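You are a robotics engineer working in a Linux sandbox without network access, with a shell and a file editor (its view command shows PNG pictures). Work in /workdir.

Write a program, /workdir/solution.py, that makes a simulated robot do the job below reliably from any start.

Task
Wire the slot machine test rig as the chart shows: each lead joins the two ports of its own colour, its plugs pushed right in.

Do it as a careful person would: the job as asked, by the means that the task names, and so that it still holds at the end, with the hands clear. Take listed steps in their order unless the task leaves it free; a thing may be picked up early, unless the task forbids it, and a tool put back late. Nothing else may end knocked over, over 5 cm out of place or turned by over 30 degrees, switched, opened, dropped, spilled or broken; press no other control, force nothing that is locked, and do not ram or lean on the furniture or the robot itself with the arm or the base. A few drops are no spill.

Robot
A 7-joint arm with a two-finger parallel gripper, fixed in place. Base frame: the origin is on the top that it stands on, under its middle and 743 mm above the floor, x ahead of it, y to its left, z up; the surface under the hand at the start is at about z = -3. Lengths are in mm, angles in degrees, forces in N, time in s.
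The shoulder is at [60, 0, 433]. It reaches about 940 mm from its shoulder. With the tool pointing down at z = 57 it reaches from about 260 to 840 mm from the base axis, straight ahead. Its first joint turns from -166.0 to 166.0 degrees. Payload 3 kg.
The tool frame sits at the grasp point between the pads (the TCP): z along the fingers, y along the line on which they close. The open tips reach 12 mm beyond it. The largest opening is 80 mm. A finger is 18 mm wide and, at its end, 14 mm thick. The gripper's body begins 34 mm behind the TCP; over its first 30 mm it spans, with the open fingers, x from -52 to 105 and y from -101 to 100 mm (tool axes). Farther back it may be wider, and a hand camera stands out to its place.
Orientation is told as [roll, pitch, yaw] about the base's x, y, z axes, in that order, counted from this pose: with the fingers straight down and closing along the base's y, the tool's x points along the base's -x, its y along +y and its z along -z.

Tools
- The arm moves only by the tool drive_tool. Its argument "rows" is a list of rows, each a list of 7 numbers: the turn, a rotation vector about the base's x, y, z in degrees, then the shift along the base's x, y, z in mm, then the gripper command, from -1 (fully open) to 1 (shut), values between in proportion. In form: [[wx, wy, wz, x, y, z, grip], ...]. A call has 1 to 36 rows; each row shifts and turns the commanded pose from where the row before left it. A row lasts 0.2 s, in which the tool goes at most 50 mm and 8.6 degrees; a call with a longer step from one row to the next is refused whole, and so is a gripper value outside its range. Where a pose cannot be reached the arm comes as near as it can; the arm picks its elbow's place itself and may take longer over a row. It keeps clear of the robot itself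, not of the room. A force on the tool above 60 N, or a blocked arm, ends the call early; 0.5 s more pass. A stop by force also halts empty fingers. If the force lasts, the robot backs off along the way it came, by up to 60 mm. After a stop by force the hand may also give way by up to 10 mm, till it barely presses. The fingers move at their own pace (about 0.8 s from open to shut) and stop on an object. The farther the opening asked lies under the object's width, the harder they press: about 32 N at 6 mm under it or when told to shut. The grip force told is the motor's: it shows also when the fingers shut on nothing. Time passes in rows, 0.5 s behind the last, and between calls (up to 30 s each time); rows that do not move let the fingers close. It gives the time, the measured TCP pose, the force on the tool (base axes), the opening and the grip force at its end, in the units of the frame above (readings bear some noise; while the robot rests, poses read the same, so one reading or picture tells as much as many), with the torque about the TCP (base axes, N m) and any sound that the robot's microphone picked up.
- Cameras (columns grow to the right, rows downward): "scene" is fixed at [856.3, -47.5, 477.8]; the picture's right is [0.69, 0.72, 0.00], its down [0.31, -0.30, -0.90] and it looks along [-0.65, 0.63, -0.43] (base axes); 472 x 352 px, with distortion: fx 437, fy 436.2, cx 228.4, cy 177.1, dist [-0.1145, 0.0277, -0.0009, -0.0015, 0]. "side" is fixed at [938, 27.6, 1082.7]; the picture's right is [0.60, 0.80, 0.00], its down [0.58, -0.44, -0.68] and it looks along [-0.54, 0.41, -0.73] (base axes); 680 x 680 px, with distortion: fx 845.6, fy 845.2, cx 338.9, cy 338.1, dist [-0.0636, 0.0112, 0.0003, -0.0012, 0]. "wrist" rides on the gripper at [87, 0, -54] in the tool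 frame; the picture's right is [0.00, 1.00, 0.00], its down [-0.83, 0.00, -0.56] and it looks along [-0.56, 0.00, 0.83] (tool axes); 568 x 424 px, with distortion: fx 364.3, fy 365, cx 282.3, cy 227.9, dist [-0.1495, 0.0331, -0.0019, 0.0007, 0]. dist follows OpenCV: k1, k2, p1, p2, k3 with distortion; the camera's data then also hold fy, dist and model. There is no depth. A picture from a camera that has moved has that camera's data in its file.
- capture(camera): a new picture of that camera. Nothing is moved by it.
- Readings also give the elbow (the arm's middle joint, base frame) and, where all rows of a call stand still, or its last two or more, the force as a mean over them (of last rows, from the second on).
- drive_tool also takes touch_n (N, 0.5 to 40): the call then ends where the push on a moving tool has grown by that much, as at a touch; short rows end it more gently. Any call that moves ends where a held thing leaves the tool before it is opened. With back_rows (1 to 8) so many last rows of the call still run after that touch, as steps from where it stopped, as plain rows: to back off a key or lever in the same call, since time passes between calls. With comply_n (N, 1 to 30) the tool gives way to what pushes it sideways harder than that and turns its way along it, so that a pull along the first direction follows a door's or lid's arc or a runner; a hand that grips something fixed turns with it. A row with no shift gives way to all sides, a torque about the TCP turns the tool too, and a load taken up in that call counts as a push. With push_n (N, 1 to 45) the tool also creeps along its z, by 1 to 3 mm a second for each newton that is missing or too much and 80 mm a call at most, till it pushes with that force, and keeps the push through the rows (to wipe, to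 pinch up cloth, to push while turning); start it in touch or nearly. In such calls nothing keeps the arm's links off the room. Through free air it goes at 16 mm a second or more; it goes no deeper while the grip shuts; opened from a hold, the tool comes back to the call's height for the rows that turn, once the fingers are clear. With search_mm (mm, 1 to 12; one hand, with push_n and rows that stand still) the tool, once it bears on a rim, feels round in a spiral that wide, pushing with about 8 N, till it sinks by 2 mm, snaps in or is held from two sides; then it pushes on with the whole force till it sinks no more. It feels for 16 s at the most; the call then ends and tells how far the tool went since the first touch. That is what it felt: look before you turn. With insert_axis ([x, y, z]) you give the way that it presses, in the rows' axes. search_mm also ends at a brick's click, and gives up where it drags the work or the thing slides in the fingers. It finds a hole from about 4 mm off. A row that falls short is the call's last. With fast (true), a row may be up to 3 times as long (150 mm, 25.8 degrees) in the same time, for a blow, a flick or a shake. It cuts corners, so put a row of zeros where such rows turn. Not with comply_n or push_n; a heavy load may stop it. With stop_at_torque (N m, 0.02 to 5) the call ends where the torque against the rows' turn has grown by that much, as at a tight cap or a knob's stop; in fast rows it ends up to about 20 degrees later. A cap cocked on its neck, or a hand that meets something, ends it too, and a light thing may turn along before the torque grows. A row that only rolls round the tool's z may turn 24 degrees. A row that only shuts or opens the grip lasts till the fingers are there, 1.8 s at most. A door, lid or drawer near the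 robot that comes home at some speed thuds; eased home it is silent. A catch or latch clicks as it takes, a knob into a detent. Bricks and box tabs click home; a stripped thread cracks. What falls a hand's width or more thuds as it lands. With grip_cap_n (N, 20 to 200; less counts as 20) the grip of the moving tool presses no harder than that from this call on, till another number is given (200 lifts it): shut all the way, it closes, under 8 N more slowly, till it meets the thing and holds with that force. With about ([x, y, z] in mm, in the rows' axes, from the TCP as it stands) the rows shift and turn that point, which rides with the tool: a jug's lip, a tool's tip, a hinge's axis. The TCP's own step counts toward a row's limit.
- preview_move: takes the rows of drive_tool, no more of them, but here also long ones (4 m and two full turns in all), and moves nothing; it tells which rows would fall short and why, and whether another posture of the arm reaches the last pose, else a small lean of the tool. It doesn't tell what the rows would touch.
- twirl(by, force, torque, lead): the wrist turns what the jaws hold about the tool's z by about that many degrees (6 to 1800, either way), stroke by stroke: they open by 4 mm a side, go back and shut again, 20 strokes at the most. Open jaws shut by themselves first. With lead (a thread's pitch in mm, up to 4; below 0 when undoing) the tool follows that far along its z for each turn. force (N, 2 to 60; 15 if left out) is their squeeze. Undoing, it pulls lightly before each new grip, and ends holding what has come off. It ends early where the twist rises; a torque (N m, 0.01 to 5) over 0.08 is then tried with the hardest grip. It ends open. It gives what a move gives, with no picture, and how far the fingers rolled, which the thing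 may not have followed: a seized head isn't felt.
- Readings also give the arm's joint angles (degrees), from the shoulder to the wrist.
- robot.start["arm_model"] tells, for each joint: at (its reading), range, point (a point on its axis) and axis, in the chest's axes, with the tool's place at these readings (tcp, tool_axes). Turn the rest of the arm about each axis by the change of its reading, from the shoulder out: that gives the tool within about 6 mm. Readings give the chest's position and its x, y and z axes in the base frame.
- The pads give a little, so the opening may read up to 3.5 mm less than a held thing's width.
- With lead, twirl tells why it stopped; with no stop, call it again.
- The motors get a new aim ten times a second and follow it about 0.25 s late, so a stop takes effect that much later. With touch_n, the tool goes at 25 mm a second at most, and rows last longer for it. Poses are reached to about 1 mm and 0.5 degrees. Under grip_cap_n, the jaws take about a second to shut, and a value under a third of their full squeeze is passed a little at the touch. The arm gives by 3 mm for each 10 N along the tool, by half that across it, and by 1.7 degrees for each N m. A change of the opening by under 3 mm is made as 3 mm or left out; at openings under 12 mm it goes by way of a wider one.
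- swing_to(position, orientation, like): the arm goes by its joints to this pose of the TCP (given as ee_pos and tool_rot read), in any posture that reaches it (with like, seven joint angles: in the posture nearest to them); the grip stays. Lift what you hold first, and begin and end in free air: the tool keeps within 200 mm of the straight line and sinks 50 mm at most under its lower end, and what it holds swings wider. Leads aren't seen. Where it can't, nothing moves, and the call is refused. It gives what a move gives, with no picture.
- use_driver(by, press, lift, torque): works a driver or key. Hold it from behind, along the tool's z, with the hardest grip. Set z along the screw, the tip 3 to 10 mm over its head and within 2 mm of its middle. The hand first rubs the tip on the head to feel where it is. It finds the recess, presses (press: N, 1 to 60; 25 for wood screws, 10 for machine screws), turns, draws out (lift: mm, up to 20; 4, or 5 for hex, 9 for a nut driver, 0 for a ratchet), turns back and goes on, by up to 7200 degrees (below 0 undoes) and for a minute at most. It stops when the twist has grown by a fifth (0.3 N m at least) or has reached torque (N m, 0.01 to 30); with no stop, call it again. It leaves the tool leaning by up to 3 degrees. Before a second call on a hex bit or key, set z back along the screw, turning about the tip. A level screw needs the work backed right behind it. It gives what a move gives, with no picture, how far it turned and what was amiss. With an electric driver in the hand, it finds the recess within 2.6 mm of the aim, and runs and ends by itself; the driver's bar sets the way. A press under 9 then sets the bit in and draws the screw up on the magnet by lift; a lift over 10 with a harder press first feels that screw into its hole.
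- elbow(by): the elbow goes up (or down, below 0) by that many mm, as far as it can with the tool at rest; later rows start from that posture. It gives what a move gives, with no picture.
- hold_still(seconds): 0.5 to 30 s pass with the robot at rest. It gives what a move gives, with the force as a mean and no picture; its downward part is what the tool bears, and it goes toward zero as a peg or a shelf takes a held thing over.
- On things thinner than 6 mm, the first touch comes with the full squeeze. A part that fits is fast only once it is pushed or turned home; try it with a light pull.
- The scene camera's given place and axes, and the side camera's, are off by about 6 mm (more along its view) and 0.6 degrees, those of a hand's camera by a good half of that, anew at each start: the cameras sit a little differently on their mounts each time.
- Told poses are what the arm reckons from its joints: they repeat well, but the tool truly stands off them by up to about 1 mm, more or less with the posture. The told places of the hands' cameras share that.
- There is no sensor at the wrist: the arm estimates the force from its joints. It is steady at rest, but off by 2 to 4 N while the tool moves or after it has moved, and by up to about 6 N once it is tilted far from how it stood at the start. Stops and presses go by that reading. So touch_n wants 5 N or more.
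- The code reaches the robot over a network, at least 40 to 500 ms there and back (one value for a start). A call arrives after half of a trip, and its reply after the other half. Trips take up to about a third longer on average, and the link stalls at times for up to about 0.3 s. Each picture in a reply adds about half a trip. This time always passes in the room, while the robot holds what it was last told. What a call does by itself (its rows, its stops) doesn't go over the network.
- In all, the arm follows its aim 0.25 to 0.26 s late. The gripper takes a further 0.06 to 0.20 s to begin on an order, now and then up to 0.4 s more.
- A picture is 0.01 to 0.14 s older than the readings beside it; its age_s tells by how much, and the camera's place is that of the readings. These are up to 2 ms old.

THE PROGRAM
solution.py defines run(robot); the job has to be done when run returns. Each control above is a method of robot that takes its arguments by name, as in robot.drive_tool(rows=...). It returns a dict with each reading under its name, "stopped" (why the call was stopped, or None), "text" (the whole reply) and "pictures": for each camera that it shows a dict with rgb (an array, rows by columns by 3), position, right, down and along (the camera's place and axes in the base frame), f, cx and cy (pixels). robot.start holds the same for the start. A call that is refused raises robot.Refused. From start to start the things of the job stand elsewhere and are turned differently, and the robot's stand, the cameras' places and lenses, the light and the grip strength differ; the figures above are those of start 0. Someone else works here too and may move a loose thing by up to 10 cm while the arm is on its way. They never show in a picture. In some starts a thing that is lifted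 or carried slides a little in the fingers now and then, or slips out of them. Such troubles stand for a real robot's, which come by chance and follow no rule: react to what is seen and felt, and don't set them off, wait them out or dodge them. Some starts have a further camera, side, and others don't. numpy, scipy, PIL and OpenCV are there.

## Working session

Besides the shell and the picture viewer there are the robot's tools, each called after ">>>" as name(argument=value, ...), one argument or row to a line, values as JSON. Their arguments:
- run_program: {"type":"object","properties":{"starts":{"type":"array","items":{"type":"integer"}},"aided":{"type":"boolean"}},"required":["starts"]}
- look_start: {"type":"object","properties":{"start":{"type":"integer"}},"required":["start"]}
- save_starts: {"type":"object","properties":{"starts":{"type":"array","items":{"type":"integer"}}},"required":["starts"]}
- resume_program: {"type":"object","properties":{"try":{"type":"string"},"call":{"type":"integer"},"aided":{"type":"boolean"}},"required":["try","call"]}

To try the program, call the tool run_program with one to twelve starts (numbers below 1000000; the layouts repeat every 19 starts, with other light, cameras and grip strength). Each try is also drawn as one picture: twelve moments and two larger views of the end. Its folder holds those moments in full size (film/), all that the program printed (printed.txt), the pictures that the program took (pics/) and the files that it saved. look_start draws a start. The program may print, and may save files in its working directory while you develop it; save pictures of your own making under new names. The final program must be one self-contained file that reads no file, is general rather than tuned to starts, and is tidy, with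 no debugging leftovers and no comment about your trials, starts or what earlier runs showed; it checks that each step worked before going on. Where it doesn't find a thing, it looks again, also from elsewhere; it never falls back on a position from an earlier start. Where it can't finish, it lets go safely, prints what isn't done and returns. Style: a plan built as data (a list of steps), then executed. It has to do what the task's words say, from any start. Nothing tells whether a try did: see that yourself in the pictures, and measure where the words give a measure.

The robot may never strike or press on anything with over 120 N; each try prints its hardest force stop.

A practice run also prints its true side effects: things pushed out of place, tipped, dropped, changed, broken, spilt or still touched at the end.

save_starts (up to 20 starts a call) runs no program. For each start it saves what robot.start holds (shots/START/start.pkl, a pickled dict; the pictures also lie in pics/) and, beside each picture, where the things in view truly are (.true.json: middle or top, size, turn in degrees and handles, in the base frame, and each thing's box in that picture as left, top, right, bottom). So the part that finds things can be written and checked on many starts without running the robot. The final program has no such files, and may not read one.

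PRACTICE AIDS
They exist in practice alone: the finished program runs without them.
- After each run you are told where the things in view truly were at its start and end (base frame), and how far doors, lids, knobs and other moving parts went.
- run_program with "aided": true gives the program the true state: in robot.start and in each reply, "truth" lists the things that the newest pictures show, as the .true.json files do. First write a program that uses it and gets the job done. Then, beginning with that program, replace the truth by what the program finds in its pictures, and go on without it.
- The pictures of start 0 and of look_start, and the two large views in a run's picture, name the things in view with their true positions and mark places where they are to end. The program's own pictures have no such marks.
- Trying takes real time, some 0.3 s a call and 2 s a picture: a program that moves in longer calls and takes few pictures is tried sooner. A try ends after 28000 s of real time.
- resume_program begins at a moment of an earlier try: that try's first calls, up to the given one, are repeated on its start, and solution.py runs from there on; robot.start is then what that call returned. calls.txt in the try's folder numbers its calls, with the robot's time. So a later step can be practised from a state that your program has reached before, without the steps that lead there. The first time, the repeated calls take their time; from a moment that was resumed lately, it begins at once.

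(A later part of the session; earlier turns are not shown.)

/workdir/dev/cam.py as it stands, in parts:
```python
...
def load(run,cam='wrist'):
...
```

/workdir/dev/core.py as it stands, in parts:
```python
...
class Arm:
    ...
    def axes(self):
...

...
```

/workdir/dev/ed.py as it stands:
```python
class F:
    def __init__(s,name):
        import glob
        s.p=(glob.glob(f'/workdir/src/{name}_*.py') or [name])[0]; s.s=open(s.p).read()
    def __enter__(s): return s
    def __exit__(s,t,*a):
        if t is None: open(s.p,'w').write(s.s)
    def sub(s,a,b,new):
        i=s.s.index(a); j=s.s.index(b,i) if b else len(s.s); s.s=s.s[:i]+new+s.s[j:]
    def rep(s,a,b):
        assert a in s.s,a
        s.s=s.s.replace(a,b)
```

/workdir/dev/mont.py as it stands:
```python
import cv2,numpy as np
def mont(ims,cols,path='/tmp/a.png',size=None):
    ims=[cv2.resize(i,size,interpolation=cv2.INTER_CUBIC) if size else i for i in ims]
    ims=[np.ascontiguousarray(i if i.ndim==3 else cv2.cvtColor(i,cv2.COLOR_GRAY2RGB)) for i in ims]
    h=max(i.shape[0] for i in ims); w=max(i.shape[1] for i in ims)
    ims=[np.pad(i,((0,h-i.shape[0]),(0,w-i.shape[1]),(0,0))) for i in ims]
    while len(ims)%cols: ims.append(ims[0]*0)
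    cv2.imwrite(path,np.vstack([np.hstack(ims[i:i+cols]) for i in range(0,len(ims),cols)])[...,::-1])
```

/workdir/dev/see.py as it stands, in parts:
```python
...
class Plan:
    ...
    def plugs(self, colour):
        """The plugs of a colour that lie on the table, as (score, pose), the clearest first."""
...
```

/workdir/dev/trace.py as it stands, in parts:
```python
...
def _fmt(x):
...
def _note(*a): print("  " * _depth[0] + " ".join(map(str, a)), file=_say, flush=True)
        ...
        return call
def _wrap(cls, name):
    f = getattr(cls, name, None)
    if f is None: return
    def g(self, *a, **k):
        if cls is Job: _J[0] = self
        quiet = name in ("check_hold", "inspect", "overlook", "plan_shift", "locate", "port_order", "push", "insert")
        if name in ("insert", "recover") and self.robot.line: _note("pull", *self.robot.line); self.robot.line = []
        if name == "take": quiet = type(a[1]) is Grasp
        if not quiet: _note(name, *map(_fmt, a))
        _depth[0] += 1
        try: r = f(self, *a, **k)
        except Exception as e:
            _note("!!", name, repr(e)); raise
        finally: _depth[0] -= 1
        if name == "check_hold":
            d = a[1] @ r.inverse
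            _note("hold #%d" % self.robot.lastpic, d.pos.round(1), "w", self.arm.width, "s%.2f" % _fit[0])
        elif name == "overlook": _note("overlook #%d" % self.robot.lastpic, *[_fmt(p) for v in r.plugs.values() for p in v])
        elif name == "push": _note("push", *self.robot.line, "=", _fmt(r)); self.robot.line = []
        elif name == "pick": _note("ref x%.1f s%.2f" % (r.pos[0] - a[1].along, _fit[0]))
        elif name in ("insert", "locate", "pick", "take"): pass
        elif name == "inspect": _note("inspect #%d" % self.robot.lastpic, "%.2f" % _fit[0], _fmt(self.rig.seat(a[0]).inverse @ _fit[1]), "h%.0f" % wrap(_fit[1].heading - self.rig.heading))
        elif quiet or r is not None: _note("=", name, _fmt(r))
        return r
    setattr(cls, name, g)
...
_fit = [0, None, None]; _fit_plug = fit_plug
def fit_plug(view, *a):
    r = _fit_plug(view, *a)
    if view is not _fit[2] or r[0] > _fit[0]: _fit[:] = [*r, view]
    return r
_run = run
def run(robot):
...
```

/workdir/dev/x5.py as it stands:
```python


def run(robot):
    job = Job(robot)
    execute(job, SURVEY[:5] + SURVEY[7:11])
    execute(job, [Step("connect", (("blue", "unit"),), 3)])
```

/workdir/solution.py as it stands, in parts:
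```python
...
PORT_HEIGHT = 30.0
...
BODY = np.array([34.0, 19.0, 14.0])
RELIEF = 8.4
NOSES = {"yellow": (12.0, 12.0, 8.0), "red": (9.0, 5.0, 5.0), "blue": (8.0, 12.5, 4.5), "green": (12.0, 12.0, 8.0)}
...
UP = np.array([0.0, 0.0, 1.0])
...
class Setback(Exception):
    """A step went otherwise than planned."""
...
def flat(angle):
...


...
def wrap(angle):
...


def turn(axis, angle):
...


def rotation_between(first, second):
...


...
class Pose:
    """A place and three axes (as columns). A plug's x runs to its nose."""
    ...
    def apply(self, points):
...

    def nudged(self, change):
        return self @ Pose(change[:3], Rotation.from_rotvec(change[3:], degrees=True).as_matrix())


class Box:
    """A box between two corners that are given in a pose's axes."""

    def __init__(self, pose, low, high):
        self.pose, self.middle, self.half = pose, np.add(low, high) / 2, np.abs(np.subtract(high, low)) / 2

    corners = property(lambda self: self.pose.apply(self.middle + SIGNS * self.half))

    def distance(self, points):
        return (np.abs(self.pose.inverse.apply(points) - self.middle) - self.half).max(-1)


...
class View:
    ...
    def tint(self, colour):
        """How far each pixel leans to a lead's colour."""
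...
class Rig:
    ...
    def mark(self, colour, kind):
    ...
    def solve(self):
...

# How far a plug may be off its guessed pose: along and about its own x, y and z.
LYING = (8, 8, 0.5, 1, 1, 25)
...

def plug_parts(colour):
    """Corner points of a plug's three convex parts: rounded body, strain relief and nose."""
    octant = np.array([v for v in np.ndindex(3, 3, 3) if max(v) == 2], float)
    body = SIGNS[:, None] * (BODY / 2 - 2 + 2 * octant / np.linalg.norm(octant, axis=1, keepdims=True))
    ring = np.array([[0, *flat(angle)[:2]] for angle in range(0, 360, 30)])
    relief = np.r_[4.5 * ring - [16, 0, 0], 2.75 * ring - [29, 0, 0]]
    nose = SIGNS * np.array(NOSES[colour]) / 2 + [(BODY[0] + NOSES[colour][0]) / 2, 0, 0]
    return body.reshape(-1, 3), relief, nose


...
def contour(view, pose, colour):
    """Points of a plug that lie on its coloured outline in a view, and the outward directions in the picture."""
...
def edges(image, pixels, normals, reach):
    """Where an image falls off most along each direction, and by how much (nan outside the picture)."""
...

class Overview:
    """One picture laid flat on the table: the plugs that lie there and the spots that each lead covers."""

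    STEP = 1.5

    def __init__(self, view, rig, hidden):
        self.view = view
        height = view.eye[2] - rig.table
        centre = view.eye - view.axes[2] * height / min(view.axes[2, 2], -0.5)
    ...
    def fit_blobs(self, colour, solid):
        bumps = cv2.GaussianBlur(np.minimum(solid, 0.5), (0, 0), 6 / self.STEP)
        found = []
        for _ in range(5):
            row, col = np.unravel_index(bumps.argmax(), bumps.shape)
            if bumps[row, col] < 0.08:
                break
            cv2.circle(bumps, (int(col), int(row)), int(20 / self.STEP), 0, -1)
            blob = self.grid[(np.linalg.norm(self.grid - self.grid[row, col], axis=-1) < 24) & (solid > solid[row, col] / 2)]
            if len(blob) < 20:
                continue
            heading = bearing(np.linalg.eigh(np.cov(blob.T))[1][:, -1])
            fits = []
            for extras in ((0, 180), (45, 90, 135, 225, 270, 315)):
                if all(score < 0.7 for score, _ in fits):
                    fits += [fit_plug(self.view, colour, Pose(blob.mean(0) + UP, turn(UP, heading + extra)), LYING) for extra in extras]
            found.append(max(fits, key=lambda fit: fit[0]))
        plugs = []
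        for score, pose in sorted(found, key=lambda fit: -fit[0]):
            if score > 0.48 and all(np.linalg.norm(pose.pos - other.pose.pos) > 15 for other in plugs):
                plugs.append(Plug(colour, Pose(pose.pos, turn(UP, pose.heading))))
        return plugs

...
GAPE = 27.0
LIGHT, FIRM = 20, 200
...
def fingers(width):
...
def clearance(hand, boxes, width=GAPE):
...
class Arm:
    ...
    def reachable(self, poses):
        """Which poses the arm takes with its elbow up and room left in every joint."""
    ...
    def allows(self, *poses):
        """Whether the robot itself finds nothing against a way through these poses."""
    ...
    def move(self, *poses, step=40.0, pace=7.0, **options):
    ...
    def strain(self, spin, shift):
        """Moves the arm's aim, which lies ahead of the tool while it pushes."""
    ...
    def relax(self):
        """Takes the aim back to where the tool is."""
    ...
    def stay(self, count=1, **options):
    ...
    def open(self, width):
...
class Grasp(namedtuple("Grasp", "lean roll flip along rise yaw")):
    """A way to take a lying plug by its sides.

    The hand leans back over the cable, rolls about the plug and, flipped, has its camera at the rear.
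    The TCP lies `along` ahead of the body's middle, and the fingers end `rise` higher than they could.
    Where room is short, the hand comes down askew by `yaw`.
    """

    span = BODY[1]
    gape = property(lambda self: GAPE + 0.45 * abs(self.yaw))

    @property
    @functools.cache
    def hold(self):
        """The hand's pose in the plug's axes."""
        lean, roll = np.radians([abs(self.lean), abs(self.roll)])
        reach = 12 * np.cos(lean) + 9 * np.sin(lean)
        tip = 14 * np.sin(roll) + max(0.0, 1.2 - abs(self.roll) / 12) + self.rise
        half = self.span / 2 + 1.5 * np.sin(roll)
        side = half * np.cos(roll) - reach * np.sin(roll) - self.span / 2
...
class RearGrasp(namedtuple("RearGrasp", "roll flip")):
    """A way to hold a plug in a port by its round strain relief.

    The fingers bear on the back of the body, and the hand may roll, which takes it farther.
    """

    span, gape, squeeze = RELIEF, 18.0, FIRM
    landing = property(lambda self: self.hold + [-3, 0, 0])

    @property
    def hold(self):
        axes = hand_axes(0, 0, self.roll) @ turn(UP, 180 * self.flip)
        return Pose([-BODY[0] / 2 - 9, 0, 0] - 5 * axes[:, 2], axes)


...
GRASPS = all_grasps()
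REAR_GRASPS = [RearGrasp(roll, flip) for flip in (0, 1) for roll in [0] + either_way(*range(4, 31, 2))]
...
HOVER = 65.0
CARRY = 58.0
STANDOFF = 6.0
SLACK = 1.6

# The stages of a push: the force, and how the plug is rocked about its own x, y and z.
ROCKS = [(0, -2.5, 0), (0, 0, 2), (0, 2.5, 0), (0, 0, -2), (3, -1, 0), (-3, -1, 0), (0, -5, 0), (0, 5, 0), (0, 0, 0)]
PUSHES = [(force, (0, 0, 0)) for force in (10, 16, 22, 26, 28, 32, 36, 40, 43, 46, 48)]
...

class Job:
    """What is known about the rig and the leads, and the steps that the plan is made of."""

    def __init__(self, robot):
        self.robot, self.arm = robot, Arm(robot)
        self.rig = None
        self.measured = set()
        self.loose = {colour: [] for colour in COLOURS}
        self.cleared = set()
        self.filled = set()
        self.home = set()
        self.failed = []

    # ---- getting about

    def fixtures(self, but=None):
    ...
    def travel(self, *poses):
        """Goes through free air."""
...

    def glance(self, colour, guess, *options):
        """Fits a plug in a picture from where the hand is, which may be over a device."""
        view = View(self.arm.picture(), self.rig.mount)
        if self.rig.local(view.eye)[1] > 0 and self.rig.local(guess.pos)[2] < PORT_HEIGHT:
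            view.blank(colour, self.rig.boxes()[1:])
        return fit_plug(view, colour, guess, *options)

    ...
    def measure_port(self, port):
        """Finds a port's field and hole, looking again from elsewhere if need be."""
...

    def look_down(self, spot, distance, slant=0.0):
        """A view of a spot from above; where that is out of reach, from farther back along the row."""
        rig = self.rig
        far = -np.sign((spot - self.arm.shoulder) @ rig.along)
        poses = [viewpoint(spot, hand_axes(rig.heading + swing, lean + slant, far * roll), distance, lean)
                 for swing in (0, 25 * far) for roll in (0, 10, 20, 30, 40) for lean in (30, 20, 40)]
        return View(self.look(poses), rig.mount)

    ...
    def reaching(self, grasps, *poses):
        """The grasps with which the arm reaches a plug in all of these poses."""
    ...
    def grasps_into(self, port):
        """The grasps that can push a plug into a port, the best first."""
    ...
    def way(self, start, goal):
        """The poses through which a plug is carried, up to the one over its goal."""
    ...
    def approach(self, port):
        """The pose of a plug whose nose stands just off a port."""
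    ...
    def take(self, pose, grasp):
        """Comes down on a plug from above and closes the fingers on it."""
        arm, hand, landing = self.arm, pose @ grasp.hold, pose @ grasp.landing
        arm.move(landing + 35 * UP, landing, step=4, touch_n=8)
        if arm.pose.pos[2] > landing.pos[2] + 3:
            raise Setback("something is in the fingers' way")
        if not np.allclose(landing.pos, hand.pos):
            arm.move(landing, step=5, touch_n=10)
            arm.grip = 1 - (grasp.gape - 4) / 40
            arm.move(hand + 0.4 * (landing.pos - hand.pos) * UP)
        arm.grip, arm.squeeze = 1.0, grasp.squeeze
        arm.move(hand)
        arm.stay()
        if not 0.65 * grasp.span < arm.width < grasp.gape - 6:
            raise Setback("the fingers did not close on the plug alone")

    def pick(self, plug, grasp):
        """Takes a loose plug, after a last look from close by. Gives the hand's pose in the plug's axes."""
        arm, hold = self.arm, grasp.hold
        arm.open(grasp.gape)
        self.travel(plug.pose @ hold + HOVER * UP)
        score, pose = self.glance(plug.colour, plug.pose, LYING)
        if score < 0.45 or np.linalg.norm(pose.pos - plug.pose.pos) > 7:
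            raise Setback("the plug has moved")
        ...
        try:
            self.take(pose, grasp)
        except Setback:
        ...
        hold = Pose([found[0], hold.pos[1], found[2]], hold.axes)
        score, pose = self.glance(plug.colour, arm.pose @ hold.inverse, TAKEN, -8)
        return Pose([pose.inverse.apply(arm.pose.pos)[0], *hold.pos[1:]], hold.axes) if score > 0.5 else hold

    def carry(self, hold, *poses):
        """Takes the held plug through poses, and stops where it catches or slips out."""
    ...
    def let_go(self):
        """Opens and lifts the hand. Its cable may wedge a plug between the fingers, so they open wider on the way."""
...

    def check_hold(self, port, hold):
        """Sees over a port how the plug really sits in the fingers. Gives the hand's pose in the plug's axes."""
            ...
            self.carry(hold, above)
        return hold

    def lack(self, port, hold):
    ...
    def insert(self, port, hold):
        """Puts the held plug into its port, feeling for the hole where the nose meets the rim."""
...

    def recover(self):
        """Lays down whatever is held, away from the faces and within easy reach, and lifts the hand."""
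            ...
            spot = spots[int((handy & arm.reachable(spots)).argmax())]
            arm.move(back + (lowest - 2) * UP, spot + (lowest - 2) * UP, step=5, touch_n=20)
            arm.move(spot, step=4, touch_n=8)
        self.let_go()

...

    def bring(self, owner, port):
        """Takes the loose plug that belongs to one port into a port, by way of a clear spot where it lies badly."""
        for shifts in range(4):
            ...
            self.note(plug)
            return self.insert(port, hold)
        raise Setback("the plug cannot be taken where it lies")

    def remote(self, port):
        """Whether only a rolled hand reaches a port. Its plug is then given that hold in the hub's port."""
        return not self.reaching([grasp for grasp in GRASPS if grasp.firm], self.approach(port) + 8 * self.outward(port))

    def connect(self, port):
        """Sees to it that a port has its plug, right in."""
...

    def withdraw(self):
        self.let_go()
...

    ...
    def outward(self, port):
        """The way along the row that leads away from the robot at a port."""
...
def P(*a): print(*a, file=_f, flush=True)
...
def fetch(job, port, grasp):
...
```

```bash
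cd /workdir && cp -r src src_c4 && cat > /tmp/e.py <<'EOF'
from ed import F
with F('b') as f:
    f.sub('# How far a plug may be off', 'def plug_parts', '''# How far a plug may be off its guessed pose: along and about its own x, y and z, turning about x = pivot.
# Only the outline ahead of x = rear counts.
Freedom = namedtuple("Freedom", "spread pivot rear")
LYING = Freedom((8, 8, 0.5, 1, 1, 25), 0, -30)
TAKEN = Freedom((4, 1.5, 0.05, 0.1, 0.1, 1.5), 0, -8)
HELD = Freedom((0.05, 1.5, 4, 1, 0.1, 1.5), 0, -8)
HELD_BEHIND = Freedom((0.3, 1, 0.6, 1, 4, 4), -19, -18)
PLUGGED = Freedom((6, 2, 0.3, 0.3, 0.3, 4), 0, -30)
HANGING = Freedom((4, 1.5, 2, 0.5, 8, 6), 22, -30)


''')
    f.sub('def fit_plug', 'class Overview', '''def fit_plug(views, colour, guess, freedom):
    """Lays a plug's outline on pictures. Gives the share of it that was found, and the pose."""
    change, spread = np.zeros(6), np.array(freedom.spread, float)
    for margin in (6, 5, 3, 2, 1.5):
        pose, *nearby = (guess.nudged(change + step, freedom.pivot) for step in 0.1 * np.eye(7, 6, -1))
        sightings = []
        for view in views:
            points, normals = contour(view, pose, colour)
            points, normals = points[points[:, 0] > freedom.rear], normals[points[:, 0] > freedom.rear]
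            if len(points) < 15:
                return 0.0, guess
            reach = margin * view.focal[0] / np.linalg.norm(guess.pos - view.eye)
            pixels = view.pixels(pose.apply(points))
            offset, fall = edges(view.tint(colour), pixels, normals, max(2.0, reach))
            if np.isfinite(fall).sum() < 15:
                return 0.0, guess
            moved = np.array([view.pixels(other.apply(points)) for other in nearby])
            sightings.append((points, offset, fall, ((moved - pixels) * normals).sum(2).T / 0.1))
        points, offset, fall, slopes = map(np.concatenate, zip(*sightings))
        trust = weight = np.clip(np.nan_to_num(fall) / max(0.6 * np.nanmedian(fall), 0.07), 0, 1) ** 2
        for _ in range(5):
            step = np.linalg.solve(slopes.T * trust @ slopes + np.diag(spread ** -2),
                                   slopes.T * trust @ offset - change / spread ** 2)
            miss = (offset - slopes @ step) / (0.5 + 0.15 * reach)
            trust = weight / (1 + miss ** 2)
        change += step
    seen = np.isfinite(fall)
    found, (x, y, _) = (weight * (np.abs(miss) < 2))[seen], points[seen].T
    zones = [x < -18, (x > -18) & (x < -14), (np.abs(x) < 14) & (y > 0), (np.abs(x) < 14) & (y < 0), x > 14]
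    shares = [found[zone].mean() for zone in zones if zone.any()]
    return float(np.mean(shares) + min(shares)) / 2, guess.nudged(change, freedom.pivot)


''')
    f.rep('''                    fits += [fit_plug(self.view, colour, Pose(blob.mean(0) + UP, turn(UP, heading + extra)), LYING) for extra in extras]
''', '''                    guesses = [Pose(blob.mean(0) + UP, turn(UP, heading + extra)) for extra in extras]
                    fits += [fit_plug([self.view], colour, guess, LYING) for guess in guesses]
''')
with F('a') as f:
    f.sub('    def nudged', 'class Box', '''    def nudged(self, change, pivot=0.0):
        """The pose after a shift along its own axes and a turn about a point on its x."""
        spin = turn(change[3:], 1)
        return self @ Pose(change[:3] + pivot * (flat(0) - spin[:, 0]), spin)


''')
with F('c') as f:
    f.rep('''    span = BODY[1]
''', '''    span, taper, freedom = BODY[1], 0.0, HELD
''')
    f.rep('''    span, gape, squeeze = RELIEF, 18.0, FIRM
    landing = property(lambda self: self.hold + [-3, 0, 0])
''', '''    span, taper, freedom, gape, squeeze = RELIEF, 3.7, HELD_BEHIND, 18.0, FIRM
    landing = property(lambda self: self.hold + [-3, 0, 0])
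    closing = property(lambda self: self.hold + [0.7, 0, 0])
''')
    f.rep('''    gape = property(lambda self: GAPE + 0.45 * abs(self.yaw))
''', '''    gape = property(lambda self: GAPE + 0.45 * abs(self.yaw))
    closing = property(lambda self: self.hold)
''')
    f.rep('- 5 * axes[:, 2]', '- 4 * axes[:, 2]')
with F('d') as f:
    f.sub('PULLS = ', '\n\nclass Job', '')
    f.rep('SLACK = 1.6\n', 'SLACK = 1.6\nBITE = 1.3\n')
    f.rep('''        self.failed = []
''', '''        self.failed = []
        self.grasp = self.width = None
        self.bite = BITE
''')
    f.rep('def glance(self, colour, guess, *options)', 'def glance(self, colour, guess, freedom)')
    f.rep('fit_plug(view, colour, guess, *options)', 'fit_plug([view], colour, guess, freedom)')
    f.rep('TAKEN, -8)', 'TAKEN)')
    f.rep('self.arm, pose @ grasp.hold, pose @ grasp.landing', 'self.arm, pose @ grasp.closing, pose @ grasp.landing')
    f.rep('''        arm.stay()
        if not 0.65''', '''        arm.stay()
        self.grasp, self.width = grasp, arm.width
        if not 0.65''')
    f.sub('    def check_hold', '    def recover', '''    def check_hold(self, port, hold, trust):
        """Sees over a port how the plug really sits in the fingers. Gives the hand's pose in the plug's axes."""
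        arm, grasp, tip = self.arm, self.grasp, np.array([BODY[0] / 2 + NOSES[port[0]][0], 0, 0])
        above = self.approach(port) + (CARRY - PORT_HEIGHT) * UP
        for aside in (0, 45):
            self.carry(hold, above + -aside * self.outward(port))
            slid = hold + -grasp.taper * np.clip(self.width - arm.width - 0.1, 0, 1) * flat(0)
            score, pose = self.glance(port[0], arm.pose @ slid.inverse, grasp.freedom)
            if score > 0.5:
                change = slid @ arm.pose.inverse @ pose
                _, y, z = change.apply(tip) if grasp.taper else change.pos
                if np.hypot(y, z) > (10 if grasp.taper else 3.5):
                    raise Setback("the plug has slid in the fingers")
                spin = rotation_between(np.eye(3), change.axes) * [0, 1, 1] * bool(grasp.taper)
                change = ORIGIN.nudged(np.r_[0, y, trust * z * (abs(z) > 1.3), spin], tip[0])
                hold = change.inverse @ slid
                break
        if aside:
            self.carry(hold, above)
        return hold

    def lack(self, port, hold):
        """How far the held plug is from being right in."""
        return -self.rig.seat(port).inverse.apply((self.arm.pose @ hold.inverse).pos)[0]

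    def thrust(self):
        return -self.arm.force @ self.rig.inward

    def bear(self, port, hold, force, rock=(0, 0, 0)):
        """One step toward a force along a plug in its port. Gives why it was stopped, or None.

        The arm yields under a load, so the hand is kept straight by its readings and gives way sideways.
        """
        arm, inward, thrust = self.arm, self.rig.inward, self.thrust()
        straight = self.rig.seat(port).nudged(np.r_[0, 0, 0, rock]) @ hold
        spin = np.clip(0.8 * rotation_between(arm.pose.axes, straight.axes), -4.5, 4.5)
        shift = np.clip(0.35 * (force - thrust), -3, 4) * inward + 0.09 * (arm.force + thrust * inward)
        return arm.strain(spin, shift + np.cross(np.radians(spin), arm.pose.pos - self.rig.mark(*port)))

    def ease(self, port, hold, bite):
        """Eases a plug's nose so far into a port. Gives whether it went in or stood on the rim."""
        for _ in range(30):
            depth, thrust = NOSES[port[0]][0] - self.lack(port, hold), self.thrust()
            if depth > bite or thrust > (21 if depth < -0.5 else 38) or self.bear(port, hold, 1.15 * thrust + 3):
                break
        self.arm.relax()
        return depth > bite

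    def enter(self, port, hold, bite=BITE):
        """Sets the held plug's nose into a port, feeling for the hole where it meets the rim. Gives the true hold."""
        arm, inward, nose = self.arm, self.rig.inward, NOSES[port[0]][0]
        self.carry(hold, *self.way(arm.pose @ hold.inverse, self.approach(port))[:-1])
        for search, trust in ((0, 1), (3, 0), (5, 0.5)):
            seen = self.check_hold(port, hold, trust)
            self.carry(seen, self.approach(port))
            arm.move(self.approach(port) @ seen + 3 * inward)
            arm.sounds = ""
            if search:
                arm.stay(2, push_n=10, search_mm=search, insert_axis=inward.tolist())
            else:
                arm.move(self.approach(port) @ seen + (STANDOFF + 1) * inward, step=1.5, touch_n=8)
            if self.ease(port, seen, bite):
                self.filled.add(port)
                return seen
            arm.move(arm.pose + -(nose + STANDOFF - self.lack(port, seen)) * inward, step=4)
        raise Setback("the plug did not go in")

    def push(self, port, hold):
        """Pushes ever harder till the plug snaps in, rocking it if it binds, and lets go."""
        arm = self.arm
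        for force, rock in PUSHES:
            if self.bear(port, hold, force, rock):
                break
            lack, snapped = self.lack(port, hold), "snap" in arm.sounds
            tip = (arm.pose @ hold.inverse).apply([BODY[0] / 2 + lack, 0, 0])
            astray = np.linalg.norm(tip - self.rig.mark(*port)) > 6
            if astray or lack < (-3 if snapped or self.grasp.taper else -0.5) or (snapped and self.thrust() > 21):
                break
        arm.relax()
        self.let_go()

    def pull(self, port, hold):
        """Draws the held plug out of a port, pulling no harder than the fingers hold. Gives whether it came."""
        arm, clear = self.arm, NOSES[port[0]][0] + 1.5
        for _ in range(25):
            stopped = self.bear(port, hold, max(1.15 * self.thrust() - 2.5, -45))
            slid, out = self.grasp.taper * (self.width - arm.width) > 2.5, self.lack(port, hold) > clear
            if stopped or slid or out:
                break
        arm.relax()
        if slid or not out:
            return False
        self.carry(hold, self.approach(port))
        return True

    def take_at(self, port, pose, grasps, goal):
        """Takes the plug in a port so that it can be put into a goal. Gives the hand's pose in its axes."""
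        fixtures = self.fixtures(port)
        for margin, grasp in itertools.product((10, 2), grasps):
            places = (pose + HOVER * UP, pose, self.approach(goal) + margin * self.outward(goal), self.rig.seat(goal))
            hands = [place @ grasp.hold for place in places]
            if min(clearance(hand, fixtures, grasp.gape) for hand in hands) > 2 and self.arm.allows(*hands):
                self.arm.open(grasp.gape)
                self.travel(hands[0])
                self.take(pose, grasp)
                self.arm.sounds = ""
                for _ in range(int(np.linalg.norm(rotation_between(pose.axes, self.rig.seat(port).axes)) / 3)):
                    self.bear(port, grasp.hold, 3)
                return grasp.hold
        raise Setback("the plug cannot be reached")

    def inspect(self, port):
        """Looks down along a port's face, and from aside at a plug that stands out. Gives its pose, or None."""
        colour, seat, front = port[0], self.rig.seat(port), BODY[0] / 2
        mouth, spot = seat + front * self.rig.inward, seat.pos + 7 * self.rig.inward
        guesses = [seat.nudged(np.r_[-out, 0, 0, 0, 0, yaw], front) for out, yaw in ((0, 0), (6, 0), (6, 14), (6, -14))]
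        self.home.discard(port)
        for distance, slant in ((200, 0), (240, 5), (280, 0)) if port in self.filled else ():
            views = [self.look_down(spot, distance, slant)]
            score, pose = best_fit(views, colour, guesses, PLUGGED)
            x, y, _ = mouth.inverse.apply(pose.apply([front, 0, 0]))
            if score < 0.4 or abs(y) > 6 or not -4 < -x < NOSES[colour][0] + 3:
                continue
            if -x < SLACK:
                self.home.add(port)
                return seat
            views.append(self.look_down(spot, distance, slant, (38, 45, 52)))
            score, pose = best_fit(views, colour, [pose.nudged(np.r_[0, 0, 0, 0, droop, 0], front - x) for droop in (0, -12)], HANGING)
            x, y, z = pose.inverse.apply(mouth.pos)
            if score > 0.45 and np.hypot(y, z) < 5:
                return mouth.nudged(np.r_[0, 0, 0, 0, rotation_between(np.eye(3), (mouth.inverse @ pose).axes)[1:]]) @ (ORIGIN + [-x, 0, 0])
        self.filled.discard(port)
        return None

''')
    f.rep('''            arm.move(back + (lowest - 2) * UP, spot + (lowest - 2) * UP, step=5, touch_n=20)
''', '''            way = [pose + (lowest - 2) * UP for pose in (back, spot)]
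            arm.move(*way[not arm.reachable(way)[0]:], step=5, touch_n=20)
''')
    f.rep('def look_down(self, spot, distance, slant=0.0):', 'def look_down(self, spot, distance, slant=0.0, rolls=(0, 10, 20, 30, 40)):')
    f.rep('for roll in (0, 10, 20, 30, 40) for lean', 'for roll in rolls for lean')
    f.rep('''    def bring(self, owner, port):
        """Takes the loose plug that belongs to one port into a port, by way of a clear spot where it lies badly."""''',
          '''    def fetch(self, owner, port):
        """Takes up one port's loose plug so that it can go into a port, by way of a clear spot where it lies badly."""''')
    f.rep('''            return self.insert(port, hold)
''', '''            return hold
''')
    f.sub('    def connect', '    def withdraw', '''    def unplug(self, port, hold):
        if not self.pull(port, hold):
            self.bite = max(self.bite - 0.6, 0)
            raise Setback("the plug did not come out")

    def regrip(self, port):
        """Hangs a remote port's plug loosely into the hub and takes it from there with a rolled hand. Gives that hold."""
        hub = (port[0], "hub")
        pose = self.inspect(hub)
        if pose is None:
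            hold = self.fetch(port, hub)
        else:
            hold = self.take_at(hub, pose, self.grasps_into(hub)[:12], hub)
            self.unplug(hub, hold)
        for _ in range(3):
            seen = self.enter(hub, hold, self.bite)
            if "snap" not in self.arm.sounds:
                break
            self.unplug(hub, seen)
            self.bite = max(self.bite - 0.6, 0)
        else:
            raise Setback("the plug would not hang loosely")
        self.let_go()
        pose = self.inspect(hub)
        if pose is None:
            self.bite += 0.7
            raise Setback("the plug fell out")
        hold = self.take_at(hub, pose, REAR_GRASPS, port)
        self.unplug(hub, hold)
        self.filled.discard(hub)
        return hold

    def connect(self, port):
        """Sees to it that a port has its plug, right in."""
        for unmeasured in {port, (port[0], "hub")} - self.measured:
            self.measure_port(unmeasured)
        pose = self.inspect(port)
        if pose is None:
            hold = self.regrip(port) if self.remote(port) else self.fetch(port, port)
            self.push(port, self.enter(port, hold))
            pose = self.inspect(port)
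        if pose is not None and port not in self.home:
            self.push(port, self.take_at(port, pose, REAR_GRASPS, port))
            self.inspect(port)
        if port not in self.home:
            raise Setback("the plug is not right in")

''')
    f.rep('''        return not self.reaching([grasp for grasp in GRASPS if grasp.firm], self.approach(port) + 8 * self.outward(port))''',
          '''        firm = [grasp for grasp in GRASPS if grasp.firm]
        return port[1] == "unit" and not self.reaching(firm, self.approach(port) + 8 * self.outward(port))''')
with F('a') as f:
    f.rep('class Box:', 'ORIGIN = Pose(np.zeros(3), np.eye(3))\n\n\nclass Box:')
with F('b') as f:
    f.rep('class Overview:', '''def best_fit(views, colour, guesses, freedom):
    return max((fit_plug(views, colour, guess, freedom) for guess in guesses), key=lambda fit: fit[0])


class Overview:''')
with F('/workdir/dev/trace.py') as f:
    f.sub('def _wrap(cls', '_run = run', '''def _rv(m): return Rotation.from_matrix(m).as_rotvec(degrees=True)
def _true(job, e):
    T = [t for t in job.robot.log[job.robot.lastpic][2].get("truth", []) if "plug" in t["name"]]
    if not T: return ""
    t = min(T, key=lambda t: np.linalg.norm(t["centre"] - e.pos))
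    return "true%s p%d y%d" % ((e.inverse.apply(t["centre"]) + [1.4, 0, 0]).round(1), 90 - t["tilt"], round(wrap(t["yaw"] + 90 - e.heading)))
def _wrap(cls, name):
    f = getattr(cls, name, None)
    if f is None: return
    def g(self, *a, **k):
        if cls is Job: _J[0] = self
        loud = name in ("find_rig", "pick", "lay", "recover", "connect", "withdraw", "tug", "make_room") or (name == "take" and sys._getframe(1).f_code.co_name != "pick")
        if loud: _note(name, *map(_fmt, a))
        _depth[0] += 1; pic = getattr(self.robot, "lastpic", 0)
        try: r = f(self, *a, **k)
        except Exception as e:
            if not hasattr(e, "told"): _note("!!", name, "#%d" % (len(self.robot.log) - 1), str(e)[:100], "w", self.arm.width, "s%.2f" % _fit[0])
            e.told = 1; raise
        finally: _depth[0] -= 1
        if name == "check_hold":
            d = a[1] @ r.inverse; rd = self.robot.log[self.robot.lastpic - 1][2]
            _note("hold #%d" % self.robot.lastpic, d.pos.round(1), "w", self.arm.width, "s%.2f" % _fit[0], *([_rv(d.axes).round(1), "w0", self.width, _true(self, self.arm.pose @ a[1].inverse)] if self.grasp.taper else []))
        elif name == "overlook": _note("overlook #%d" % self.robot.lastpic, *[_fmt(p) for v in r.plugs.values() for p in v])
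        elif name in ("push", "pull", "ease"): _note(name, *self.robot.line, "=", _fmt(r)); self.robot.line = []
        elif name == "pick": _note("ref x%.1f s%.2f" % (r.pos[0] - a[1].along, _fit[0]))
        elif name == "inspect":
            S = self.rig.seat(a[0])
            if pic != self.robot.lastpic: _note("inspect #%d" % self.robot.lastpic, "%.2f" % _fit[0], _fmt(S.inverse @ _fit[1]), *([] if a[0] in self.home else [_rv((S.inverse @ _fit[1]).axes).round(), r and "out", _true(self, S)]))
        elif name in ("plan_shift", "port_order"): _note("=", name, _fmt(r))
        return r
    setattr(cls, name, g)
for _n in "find_rig overlook locate plan_shift pick lay check_hold enter ease push pull inspect recover connect withdraw regrip take port_order tug make_room".split(): _wrap(Job, _n)
_fit = [0, None, None]; _fit_plug = fit_plug
def fit_plug(views, *a):
    r = _fit_plug(views, *a)
    if views[-1] is not _fit[2] or r[0] > _fit[0]: _fit[:] = [*r, views[-1]]
    return r
''')
EOF
PYTHONPATH=dev python3 /tmp/e.py && cat > dev/brief.py <<'EOF'
import sys,re,glob
# one line per step; ordinary successes are shortened
for run in [p for a in sys.argv[1:] for p in sorted(glob.glob(f'/workdir/runs/{a}' + ('_*' if '_' not in a else '')))]:
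    print('==',run[14:]); steps=[]
    for l in open(f'{run}/say.txt'):
        if not l.startswith(' ') and not l.startswith(('overlook','recover')): steps.append([])
        if steps: steps[-1].append(l.strip())
    ok=[]; prev=None
    for s in steps:
        out=[]; npre=0
        for l in s:
            if l.startswith(('overlook','find_rig','withdraw','= port_order','recover')): continue
            if 'TOUCH' in l and ("'touch_n': 8" in l or "'touch_n': 7" in l): continue
            if l.startswith('ref'):
                if abs(float(l.split()[1][1:]))>2 or float(l.split()[2][1:])<0.5: out[-1]+=' '+l
                continue
            if 'preview' in l: npre+=1; continue
            if l.startswith(('push','pull','ease')):
                m=re.findall(r'(-?\d+):(-?[\d.]+)(\w*)',l); k=[i for i,x in enumerate(m) if x[2]=='snap']
                if l.startswith('push') and k: l='push snap@%s'%(max([int(x[0]) for x in m[:k[0]+1]]))
                elif l.endswith('True'): l=l[:4]+(' %d:%s%s'%(max(abs(int(x[0])) for x in m),m[-1][1],m[-1][2]) if m else '')
                else: l=l[:5]+' '.join(f'{a}:{b}{c}' for a,b,c in m[:-1:max(1,len(m)//4)]+m[-1:])+' X'
            l=re.sub(r'connect |blueP|redP|greenP|yellowP|p\([^)]*\) P','',l).replace(', ',',').replace('= plan_shift','shift')
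            if l.startswith(('lay','shift [G')): l=l[:3] if l[0]=='l' else 'to'+l[l.index('P(')+1:-1]
            l=re.sub(r'\((-?\d+)\.\d (-?\d+)\.\d \S+ h',r'(\1 \2 h',l); l=re.sub(r' +',' ',l).replace('[ ','[').replace('. ',' ').replace(' ]',']').replace('.]',']')
            out.append(l[:150])
        t=' | '.join(out)
        if re.fullmatch(r'make_room \[\w+ \w+\]',t): continue
        m=re.fullmatch(r'\[(\w)\w+ (\w)\w+\] \| ([^!]*lay \| )?pick [^|]* \| hold #\d+ (\[[^]]*\]) w \S+ s(\S+) \| ease[^|X]*\| push snap@(\d+) \| inspect #\d+ (\S+) p\((\S+) \S+ \S+\)',t)
        m2=re.fullmatch(r'\[(\w)\w+ (\w)\w+\] \| inspect #\d+ (\S+) p\((\S+) \S+ \S+\)',t)
        if m:
            h=[float(x) for x in m[4][1:-1].split()]
            ok.append(f"{m[1]}{m[2]}{'*'*t.count('lay')}:{m[6]}N"+(f' hold{m[4]}s{m[5]}'+''.join(re.findall(r' ref \S+ \S+',t)) if max(map(abs,h))>1 or float(m[5])<0.6 else ''))
        elif m2: ok.append(m2[4]+(f'(s{m2[3]})' if float(m2[3])<0.6 else ''))
        elif t.startswith('make_room') and '!!' not in t and 'None' not in t: ok.append('room%d'%t.count('lay'))
        elif t:
            if ok: print(' ',*ok); ok=[]
            key=re.sub(r'[-\d.]+','',t)
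            print('  same' if key==prev else t); prev=key
EOF
cat src/[a-e]_*.py dev/x5.py dev/trace.py > solution.py; python3 -m py_compile solution.py
```

```text
(no output)
```

>>> run_program(
  starts=[1,2,4],
  aided=true,
)

```text
start 1: the program ran to its end; ended at 133 s after 100 calls; force stops 0; side effects: none; picture: runs/028_start1/film.png
truly, at the start (base frame, mm): red lead middle [331.0, -329.0, -3.0]; red plug middle [516.0, -217.0, 2.0], turned -34.0 degrees; red plug middle [197.0, -279.0, 2.0], turned -24.0 degrees; yellow lead middle [281.0, -278.0, -2.0]; yellow plug middle [361.0, -218.0, 2.0], turned -35.0 degrees; yellow plug middle [246.0, -206.0, 2.0], turned -15.0 degrees; green lead middle [722.0, -234.0, 4.0]; green plug middle [669.0, -167.0, 2.0], turned 4.0 degrees; green plug middle [759.0, -170.0, 5.0], turned 0.0 degrees; blue lead middle [730.0, -205.0, -2.0]; blue plug middle [551.0, -134.0, 2.0], turned 35.0 degrees; blue plug middle [857.0, -84.0, 2.0], turned 3.0 degrees; wiring chart middle [367.0, 202.0, 128.0], turned 13.0 degrees
truly, at the end (base frame, mm): red lead middle [331.0, -329.0, -3.0]; red plug middle [516.0, -217.0, 2.0], turned -34.0 degrees; red plug middle [197.0, -279.0, 2.0], turned -24.0 degrees; yellow lead middle [281.0, -278.0, -2.0]; yellow plug middle [361.0, -218.0, 2.0], turned -35.0 degrees; yellow plug middle [246.0, -206.0, 2.0], turned -15.0 degrees; green lead middle [722.0, -234.0, 3.0]; green plug middle [668.0, -163.0, 2.0], turned 4.0 degrees; green plug middle [776.0, -173.0, 5.0], turned -15.0 degrees; blue lead middle [632.0, -209.0, 2.0]; blue plug middle [552.0, -156.0, 2.0], turned 5.0 degrees; blue plug middle [565.0, -115.0, 4.0], turned 64.0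 degrees; wiring chart middle [367.0, 202.0, 128.0], turned 13.0 degrees

start 2: the program ran to its end; ended at 219 s after 231 calls; force stops 0; side effects: none; picture: runs/028_start2/film.png
truly, at the start (base frame, mm): red lead middle [341.0, -388.0, 0.0]; red plug middle [557.0, -393.0, 4.0], turned -59.0 degrees; red plug middle [132.0, -312.0, 4.0], turned 47.0 degrees; yellow lead middle [345.0, -333.0, 0.0]; yellow plug middle [396.0, -266.0, 4.0], turned 6.0 degrees; yellow plug middle [288.0, -260.0, 4.0], turned 3.0 degrees; green lead middle [631.0, -358.0, 3.0]; green plug middle [555.0, -306.0, 5.0], turned 14.0 degrees; green plug middle [699.0, -278.0, 4.0], turned -15.0 degrees; blue lead middle [668.0, -348.0, 0.0]; blue plug middle [511.0, -257.0, 4.0], turned 5.0 degrees; blue plug middle [827.0, -253.0, 4.0], turned -8.0 degrees; salami baguette middle [-81.0, -282.0, 20.0], turned 5.0 degrees
truly, at the end (base frame, mm): red lead middle [341.0, -388.0, 0.0]; red plug middle [557.0, -393.0, 4.0], turned -59.0 degrees; red plug middle [132.0, -312.0, 4.0], turned 47.0 degrees; yellow lead middle [345.0, -333.0, 0.0]; yellow plug middle [396.0, -266.0, 4.0], turned 6.0 degrees; yellow plug middle [288.0, -260.0, 4.0], turned 3.0 degrees; green lead middle [661.0, -331.0, 0.0]; green plug middle [567.0, -294.0, 4.0], turned 35.0 degrees; green plug middle [715.0, -245.0, 4.0], turned -2.0 degrees; blue lead middle [723.0, -336.0, 4.0]; blue plug middle [536.0, -275.0, 4.0], turned 29.0 degrees; blue plug middle [859.0, -223.0, 27.0], turned -2.0 degrees; wiring chart middle [609.0, 97.0, 130.0], turned -12.0 degrees

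start 4: the program ran to its end; ended at 183 s after 140 calls; force stops 0; side effects: none; picture: runs/028_start4/film.png
truly, at the start (base frame, mm): red lead middle [236.0, -449.0, -8.0]; red plug middle [379.0, -368.0, -2.0], turned 8.0 degrees; red plug middle [114.0, -343.0, -2.0], turned -26.0 degrees; yellow lead middle [275.0, -347.0, -6.0]; yellow plug middle [301.0, -271.0, -2.0], turned 30.0 degrees; yellow plug middle [202.0, -294.0, -2.0], turned 17.0 degrees; green lead middle [613.0, -409.0, -6.0]; green plug middle [561.0, -335.0, -2.0], turned 2.0 degrees; green plug middle [675.0, -344.0, -2.0], turned -8.0 degrees; blue lead middle [609.0, -433.0, -7.0]; blue plug middle [466.0, -363.0, -2.0], turned -32.0 degrees; blue plug middle [779.0, -352.0, -2.0], turned -2.0 degrees
truly, at the end (base frame, mm): red lead middle [236.0, -449.0, -8.0]; red plug middle [379.0, -368.0, -2.0], turned 7.0 degrees; red plug middle [114.0, -343.0, -2.0], turned -26.0 degrees; yellow lead middle [275.0, -347.0, -6.0]; yellow plug middle [301.0, -271.0, -2.0], turned 30.0 degrees; yellow plug middle [202.0, -294.0, -2.0], turned 17.0 degrees; green lead middle [613.0, -409.0, -6.0]; green plug middle [561.0, -335.0, -2.0], turned 2.0 degrees; green plug middle [676.0, -344.0, -2.0], turned -8.0 degrees; blue lead middle [642.0, -407.0, -1.0]; blue plug middle [472.0, -359.0, -2.0], turned -5.0 degrees; blue plug middle [798.0, -295.0, 21.0], turned -5.0 degrees; wiring chart middle [572.0, 15.0, 124.0], turned -3.0 degrees
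```

```bash
cd /workdir && python3 dev/brief.py 028 | cut -c1-1100
```

```text
== 028_start1
[blue unit] | to(191 -75 h0) | pick (341 -47 h-8) G(6,-12,0,-9,0,0) | lay | pick (187 -72 h25) G(22,0,0,-4,0,0) | hold #68 [0 -0.5 1.4] w 18.9 s0.62 | ease 11:6.6 | inspect #88 0.16 p(-4.7 -6.0 -0.0) [0 -0 -15] None true[-5.7 -24.5 -21] p6 y53 | !! regrip #88 the plug fell out w 44.1 s0.16
[blue unit] | shift [None None] | !! regrip #97 the plug cannot be taken where it lies w 44.1 s1.00
  same
cpu 13 grip 38.6
== 028_start2
[blue unit] | to(133 -105 h0) | pick (313 -48 h-8) G(6,-15,0,-4,0,0) ref x-1.3 s0.00 | lay | to(131 -105 h0) | pick (146 -107 h59) G(22,0,0,2,0,0) | lay | pick (140 -110 h53) G(22,0,0,-4,0,0) | hold #88 [0 -0.4 0] w 18.4 s0.82 | ease 9:6.0 | inspect #106 0.92 p(-5.5 -2.9 1.2) [-0 1 7] out true[-5.1 -3.6 0.9] p1 y7 | take P(26 -22 h7) R(-26,0) | pull 7:11.0 | hold #211 [0.4 0.1 -0.2] w 7.9 s0.99 [0 -0.5 0.7] w0 8.1 true[0.4 0 -0.8] p-2 y2 | ease 6:6.2 | push snap@18 | inspect #231 0.53 p(1.8 0.9 0.2)
cpu 12 grip 27.9
== 028_start4
[blue unit] | to(179 -105 h0) | pick (329 -77 h1) G(6,-15,0,-4,0,0) ref x-1.2 s0.41 | lay | pick (180 -105 h12) G(22,0,0,-4,0,0) | hold #68 [0 -0.4 0] w 18.4 s0.76 | ease 6:6.5 | inspect #84 0.92 p(-6.4 -0.9 3.3) [-0 4 2] out true[-6 -0.4 0.7] p3 y3 | take P(24 -23 h2) R(-14,0) | pull 4:10.0 | hold #117 [0.8 -0.5 -0.7] w 7.8 s0.95 [-0 2.6 0.3] w0 8.1 true[1.3 -0.1 -1] p0 y-1 | ease 13:6.7 | push snap@19 | inspect #140 0.82 p(-0.9 0.8 -0.0)
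cpu 9 grip 28.7
```

```bash
cd /workdir && ls runs/028_start1/pics | tail -22 | tr '\n' ' '; cat dev/mont.py; cat dev/rec.py; cat > dev/v.py <<'EOF'
import sys,pickle,cv2,numpy as np
# v.py RUN call call ... [RUN call ...] -> /tmp/a.png
ims=[]
for a in sys.argv[1:]:
    if '_' in a: log=pickle.load(open(f'/workdir/runs/{a}/log.pkl','rb'))[0]; continue
    cam='wrist'
    if a[-1] in 'sd': cam={'s':'scene','d':'side'}[a[-1]]; a=a[:-1]
    i=int(a)%len(log)
    while cam not in log[i][2].get('pictures',{}): i-=1
    im=cv2.resize(log[i][2]['pictures'][cam]['rgb'][...,::-1],(568,424)); cv2.putText(im,str(i),(5,20),0,0.6,(255,255,255),2); ims.append(im)
c=min(len(ims),2 if len(ims)<5 else 3)
while len(ims)%c: ims.append(ims[0]*0)
cv2.imwrite('/tmp/a.png',np.vstack([np.hstack(ims[i:i+c]) for i in range(0,len(ims),c)]))
EOF
grep overlook runs/028_start1/say.txt | cut -c1-200; python3 dev/v.py 028_start1 52 68 84 96
```

```text
068_wrist.json 068_wrist.png 073_wrist.json 073_wrist.png 078_wrist.json 078_wrist.png 083_wrist.json 083_wrist.png 099_wrist.json 099_wrist.png 103_wrist.json 103_wrist.png 106_wrist.json 106_wrist.png 109_wrist.json 109_wrist.png 113_wrist.json 113_wrist.png 116_wrist.json 116_wrist.png 119_wrist.json 119_wrist.png import cv2,numpy as np
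def mont(ims,cols,path='/tmp/a.png',size=None):
    ims=[cv2.resize(i,size,interpolation=cv2.INTER_CUBIC) if size else i for i in ims]
    ims=[np.ascontiguousarray(i if i.ndim==3 else cv2.cvtColor(i,cv2.COLOR_GRAY2RGB)) for i in ims]
    h=max(i.shape[0] for i in ims); w=max(i.shape[1] for i in ims)
    ims=[np.pad(i,((0,h-i.shape[0]),(0,w-i.shape[1]),(0,0))) for i in ims]
    while len(ims)%cols: ims.append(ims[0]*0)
    cv2.imwrite(path,np.vstack([np.hstack(ims[i:i+cols]) for i in range(0,len(ims),cols)])[...,::-1])


import pickle as _pk
class _Rec:
    def __init__(s, robot):
        s._r = robot; s.start = robot.start; s.Refused = robot.Refused; s.log = [("start", {}, robot.start)]
    def __getattr__(s, name):
        f = getattr(s._r, name)
        def call(**kw):
            r = f(**kw); s.log.append((name, kw, r)); return r
        return call
_run = run
def run(robot):
    r = _Rec(robot)
    try: _run(r)
    finally: _pk.dump(r.log, open("log.pkl", "wb"))
overlook #28 redP(-20.6 -114.4 7.0 h-46) blueP(341.6 -47.2 7.0 h-8) blueP(29.3 -38.7 7.1 h24) greenP(227.8 -114.5 7.0 h-12) greenP(139.0 -95.1 6.9 h-5)
overlook #31 yellowP(-173.0 -87.4 6.9 h-46) redP(-18.4 -114.0 7.0 h-46) blueP(30.6 -38.4 7.0 h24) greenP(141.5 -94.6 6.8 h-8) greenP(231.4 -115.0 7.0 h-3)
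      overlook #34 blueP(341.7 -47.6 7.1 h-8) greenP(226.2 -116.1 6.9 h-13)
      overlook #57 redP(-19.8 -114.4 7.0 h-47) blueP(29.2 -38.5 7.1 h22) blueP(187.3 -72.3 7.3 h25) greenP(139.1 -95.6 6.8 h-7) greenP(249.7 -117.3 6.9 h-29)
      overlook #91 greenP(244.5 -121.1 6.9 h-25) greenP(139.5 -92.2 6.8 h-7)
      overlook #94 redP(-19.7 -114.1 7.0 h-46) blueP(26.9 -60.4 6.9 h-4) blueP(45.2 -22.0 7.1 h52) greenP(245.0 -120.7 6.9 h-25) greenP(139.2 -92.9 6.9 h-8)
      overlook #97 yellowP(-173.5 -87.4 7.0 h-48) blueP(28.4 -61.1 7.1 h-5) blueP(48.0 -22.9 7.3 h53) greenP(247.2 -122.3 7.0 h-15) greenP(141.1 -91.4 6.8 h-7)
      overlook #100 yellowP(-174.2 -87.1 7.0 h-49) blueP(28.2 -61.2 7.0 h-5) blueP(47.8 -23.1 7.3 h53) greenP(247.1 -122.3 7.1 h-16) greenP(140.9 -91.7 6.7 h-7)
```

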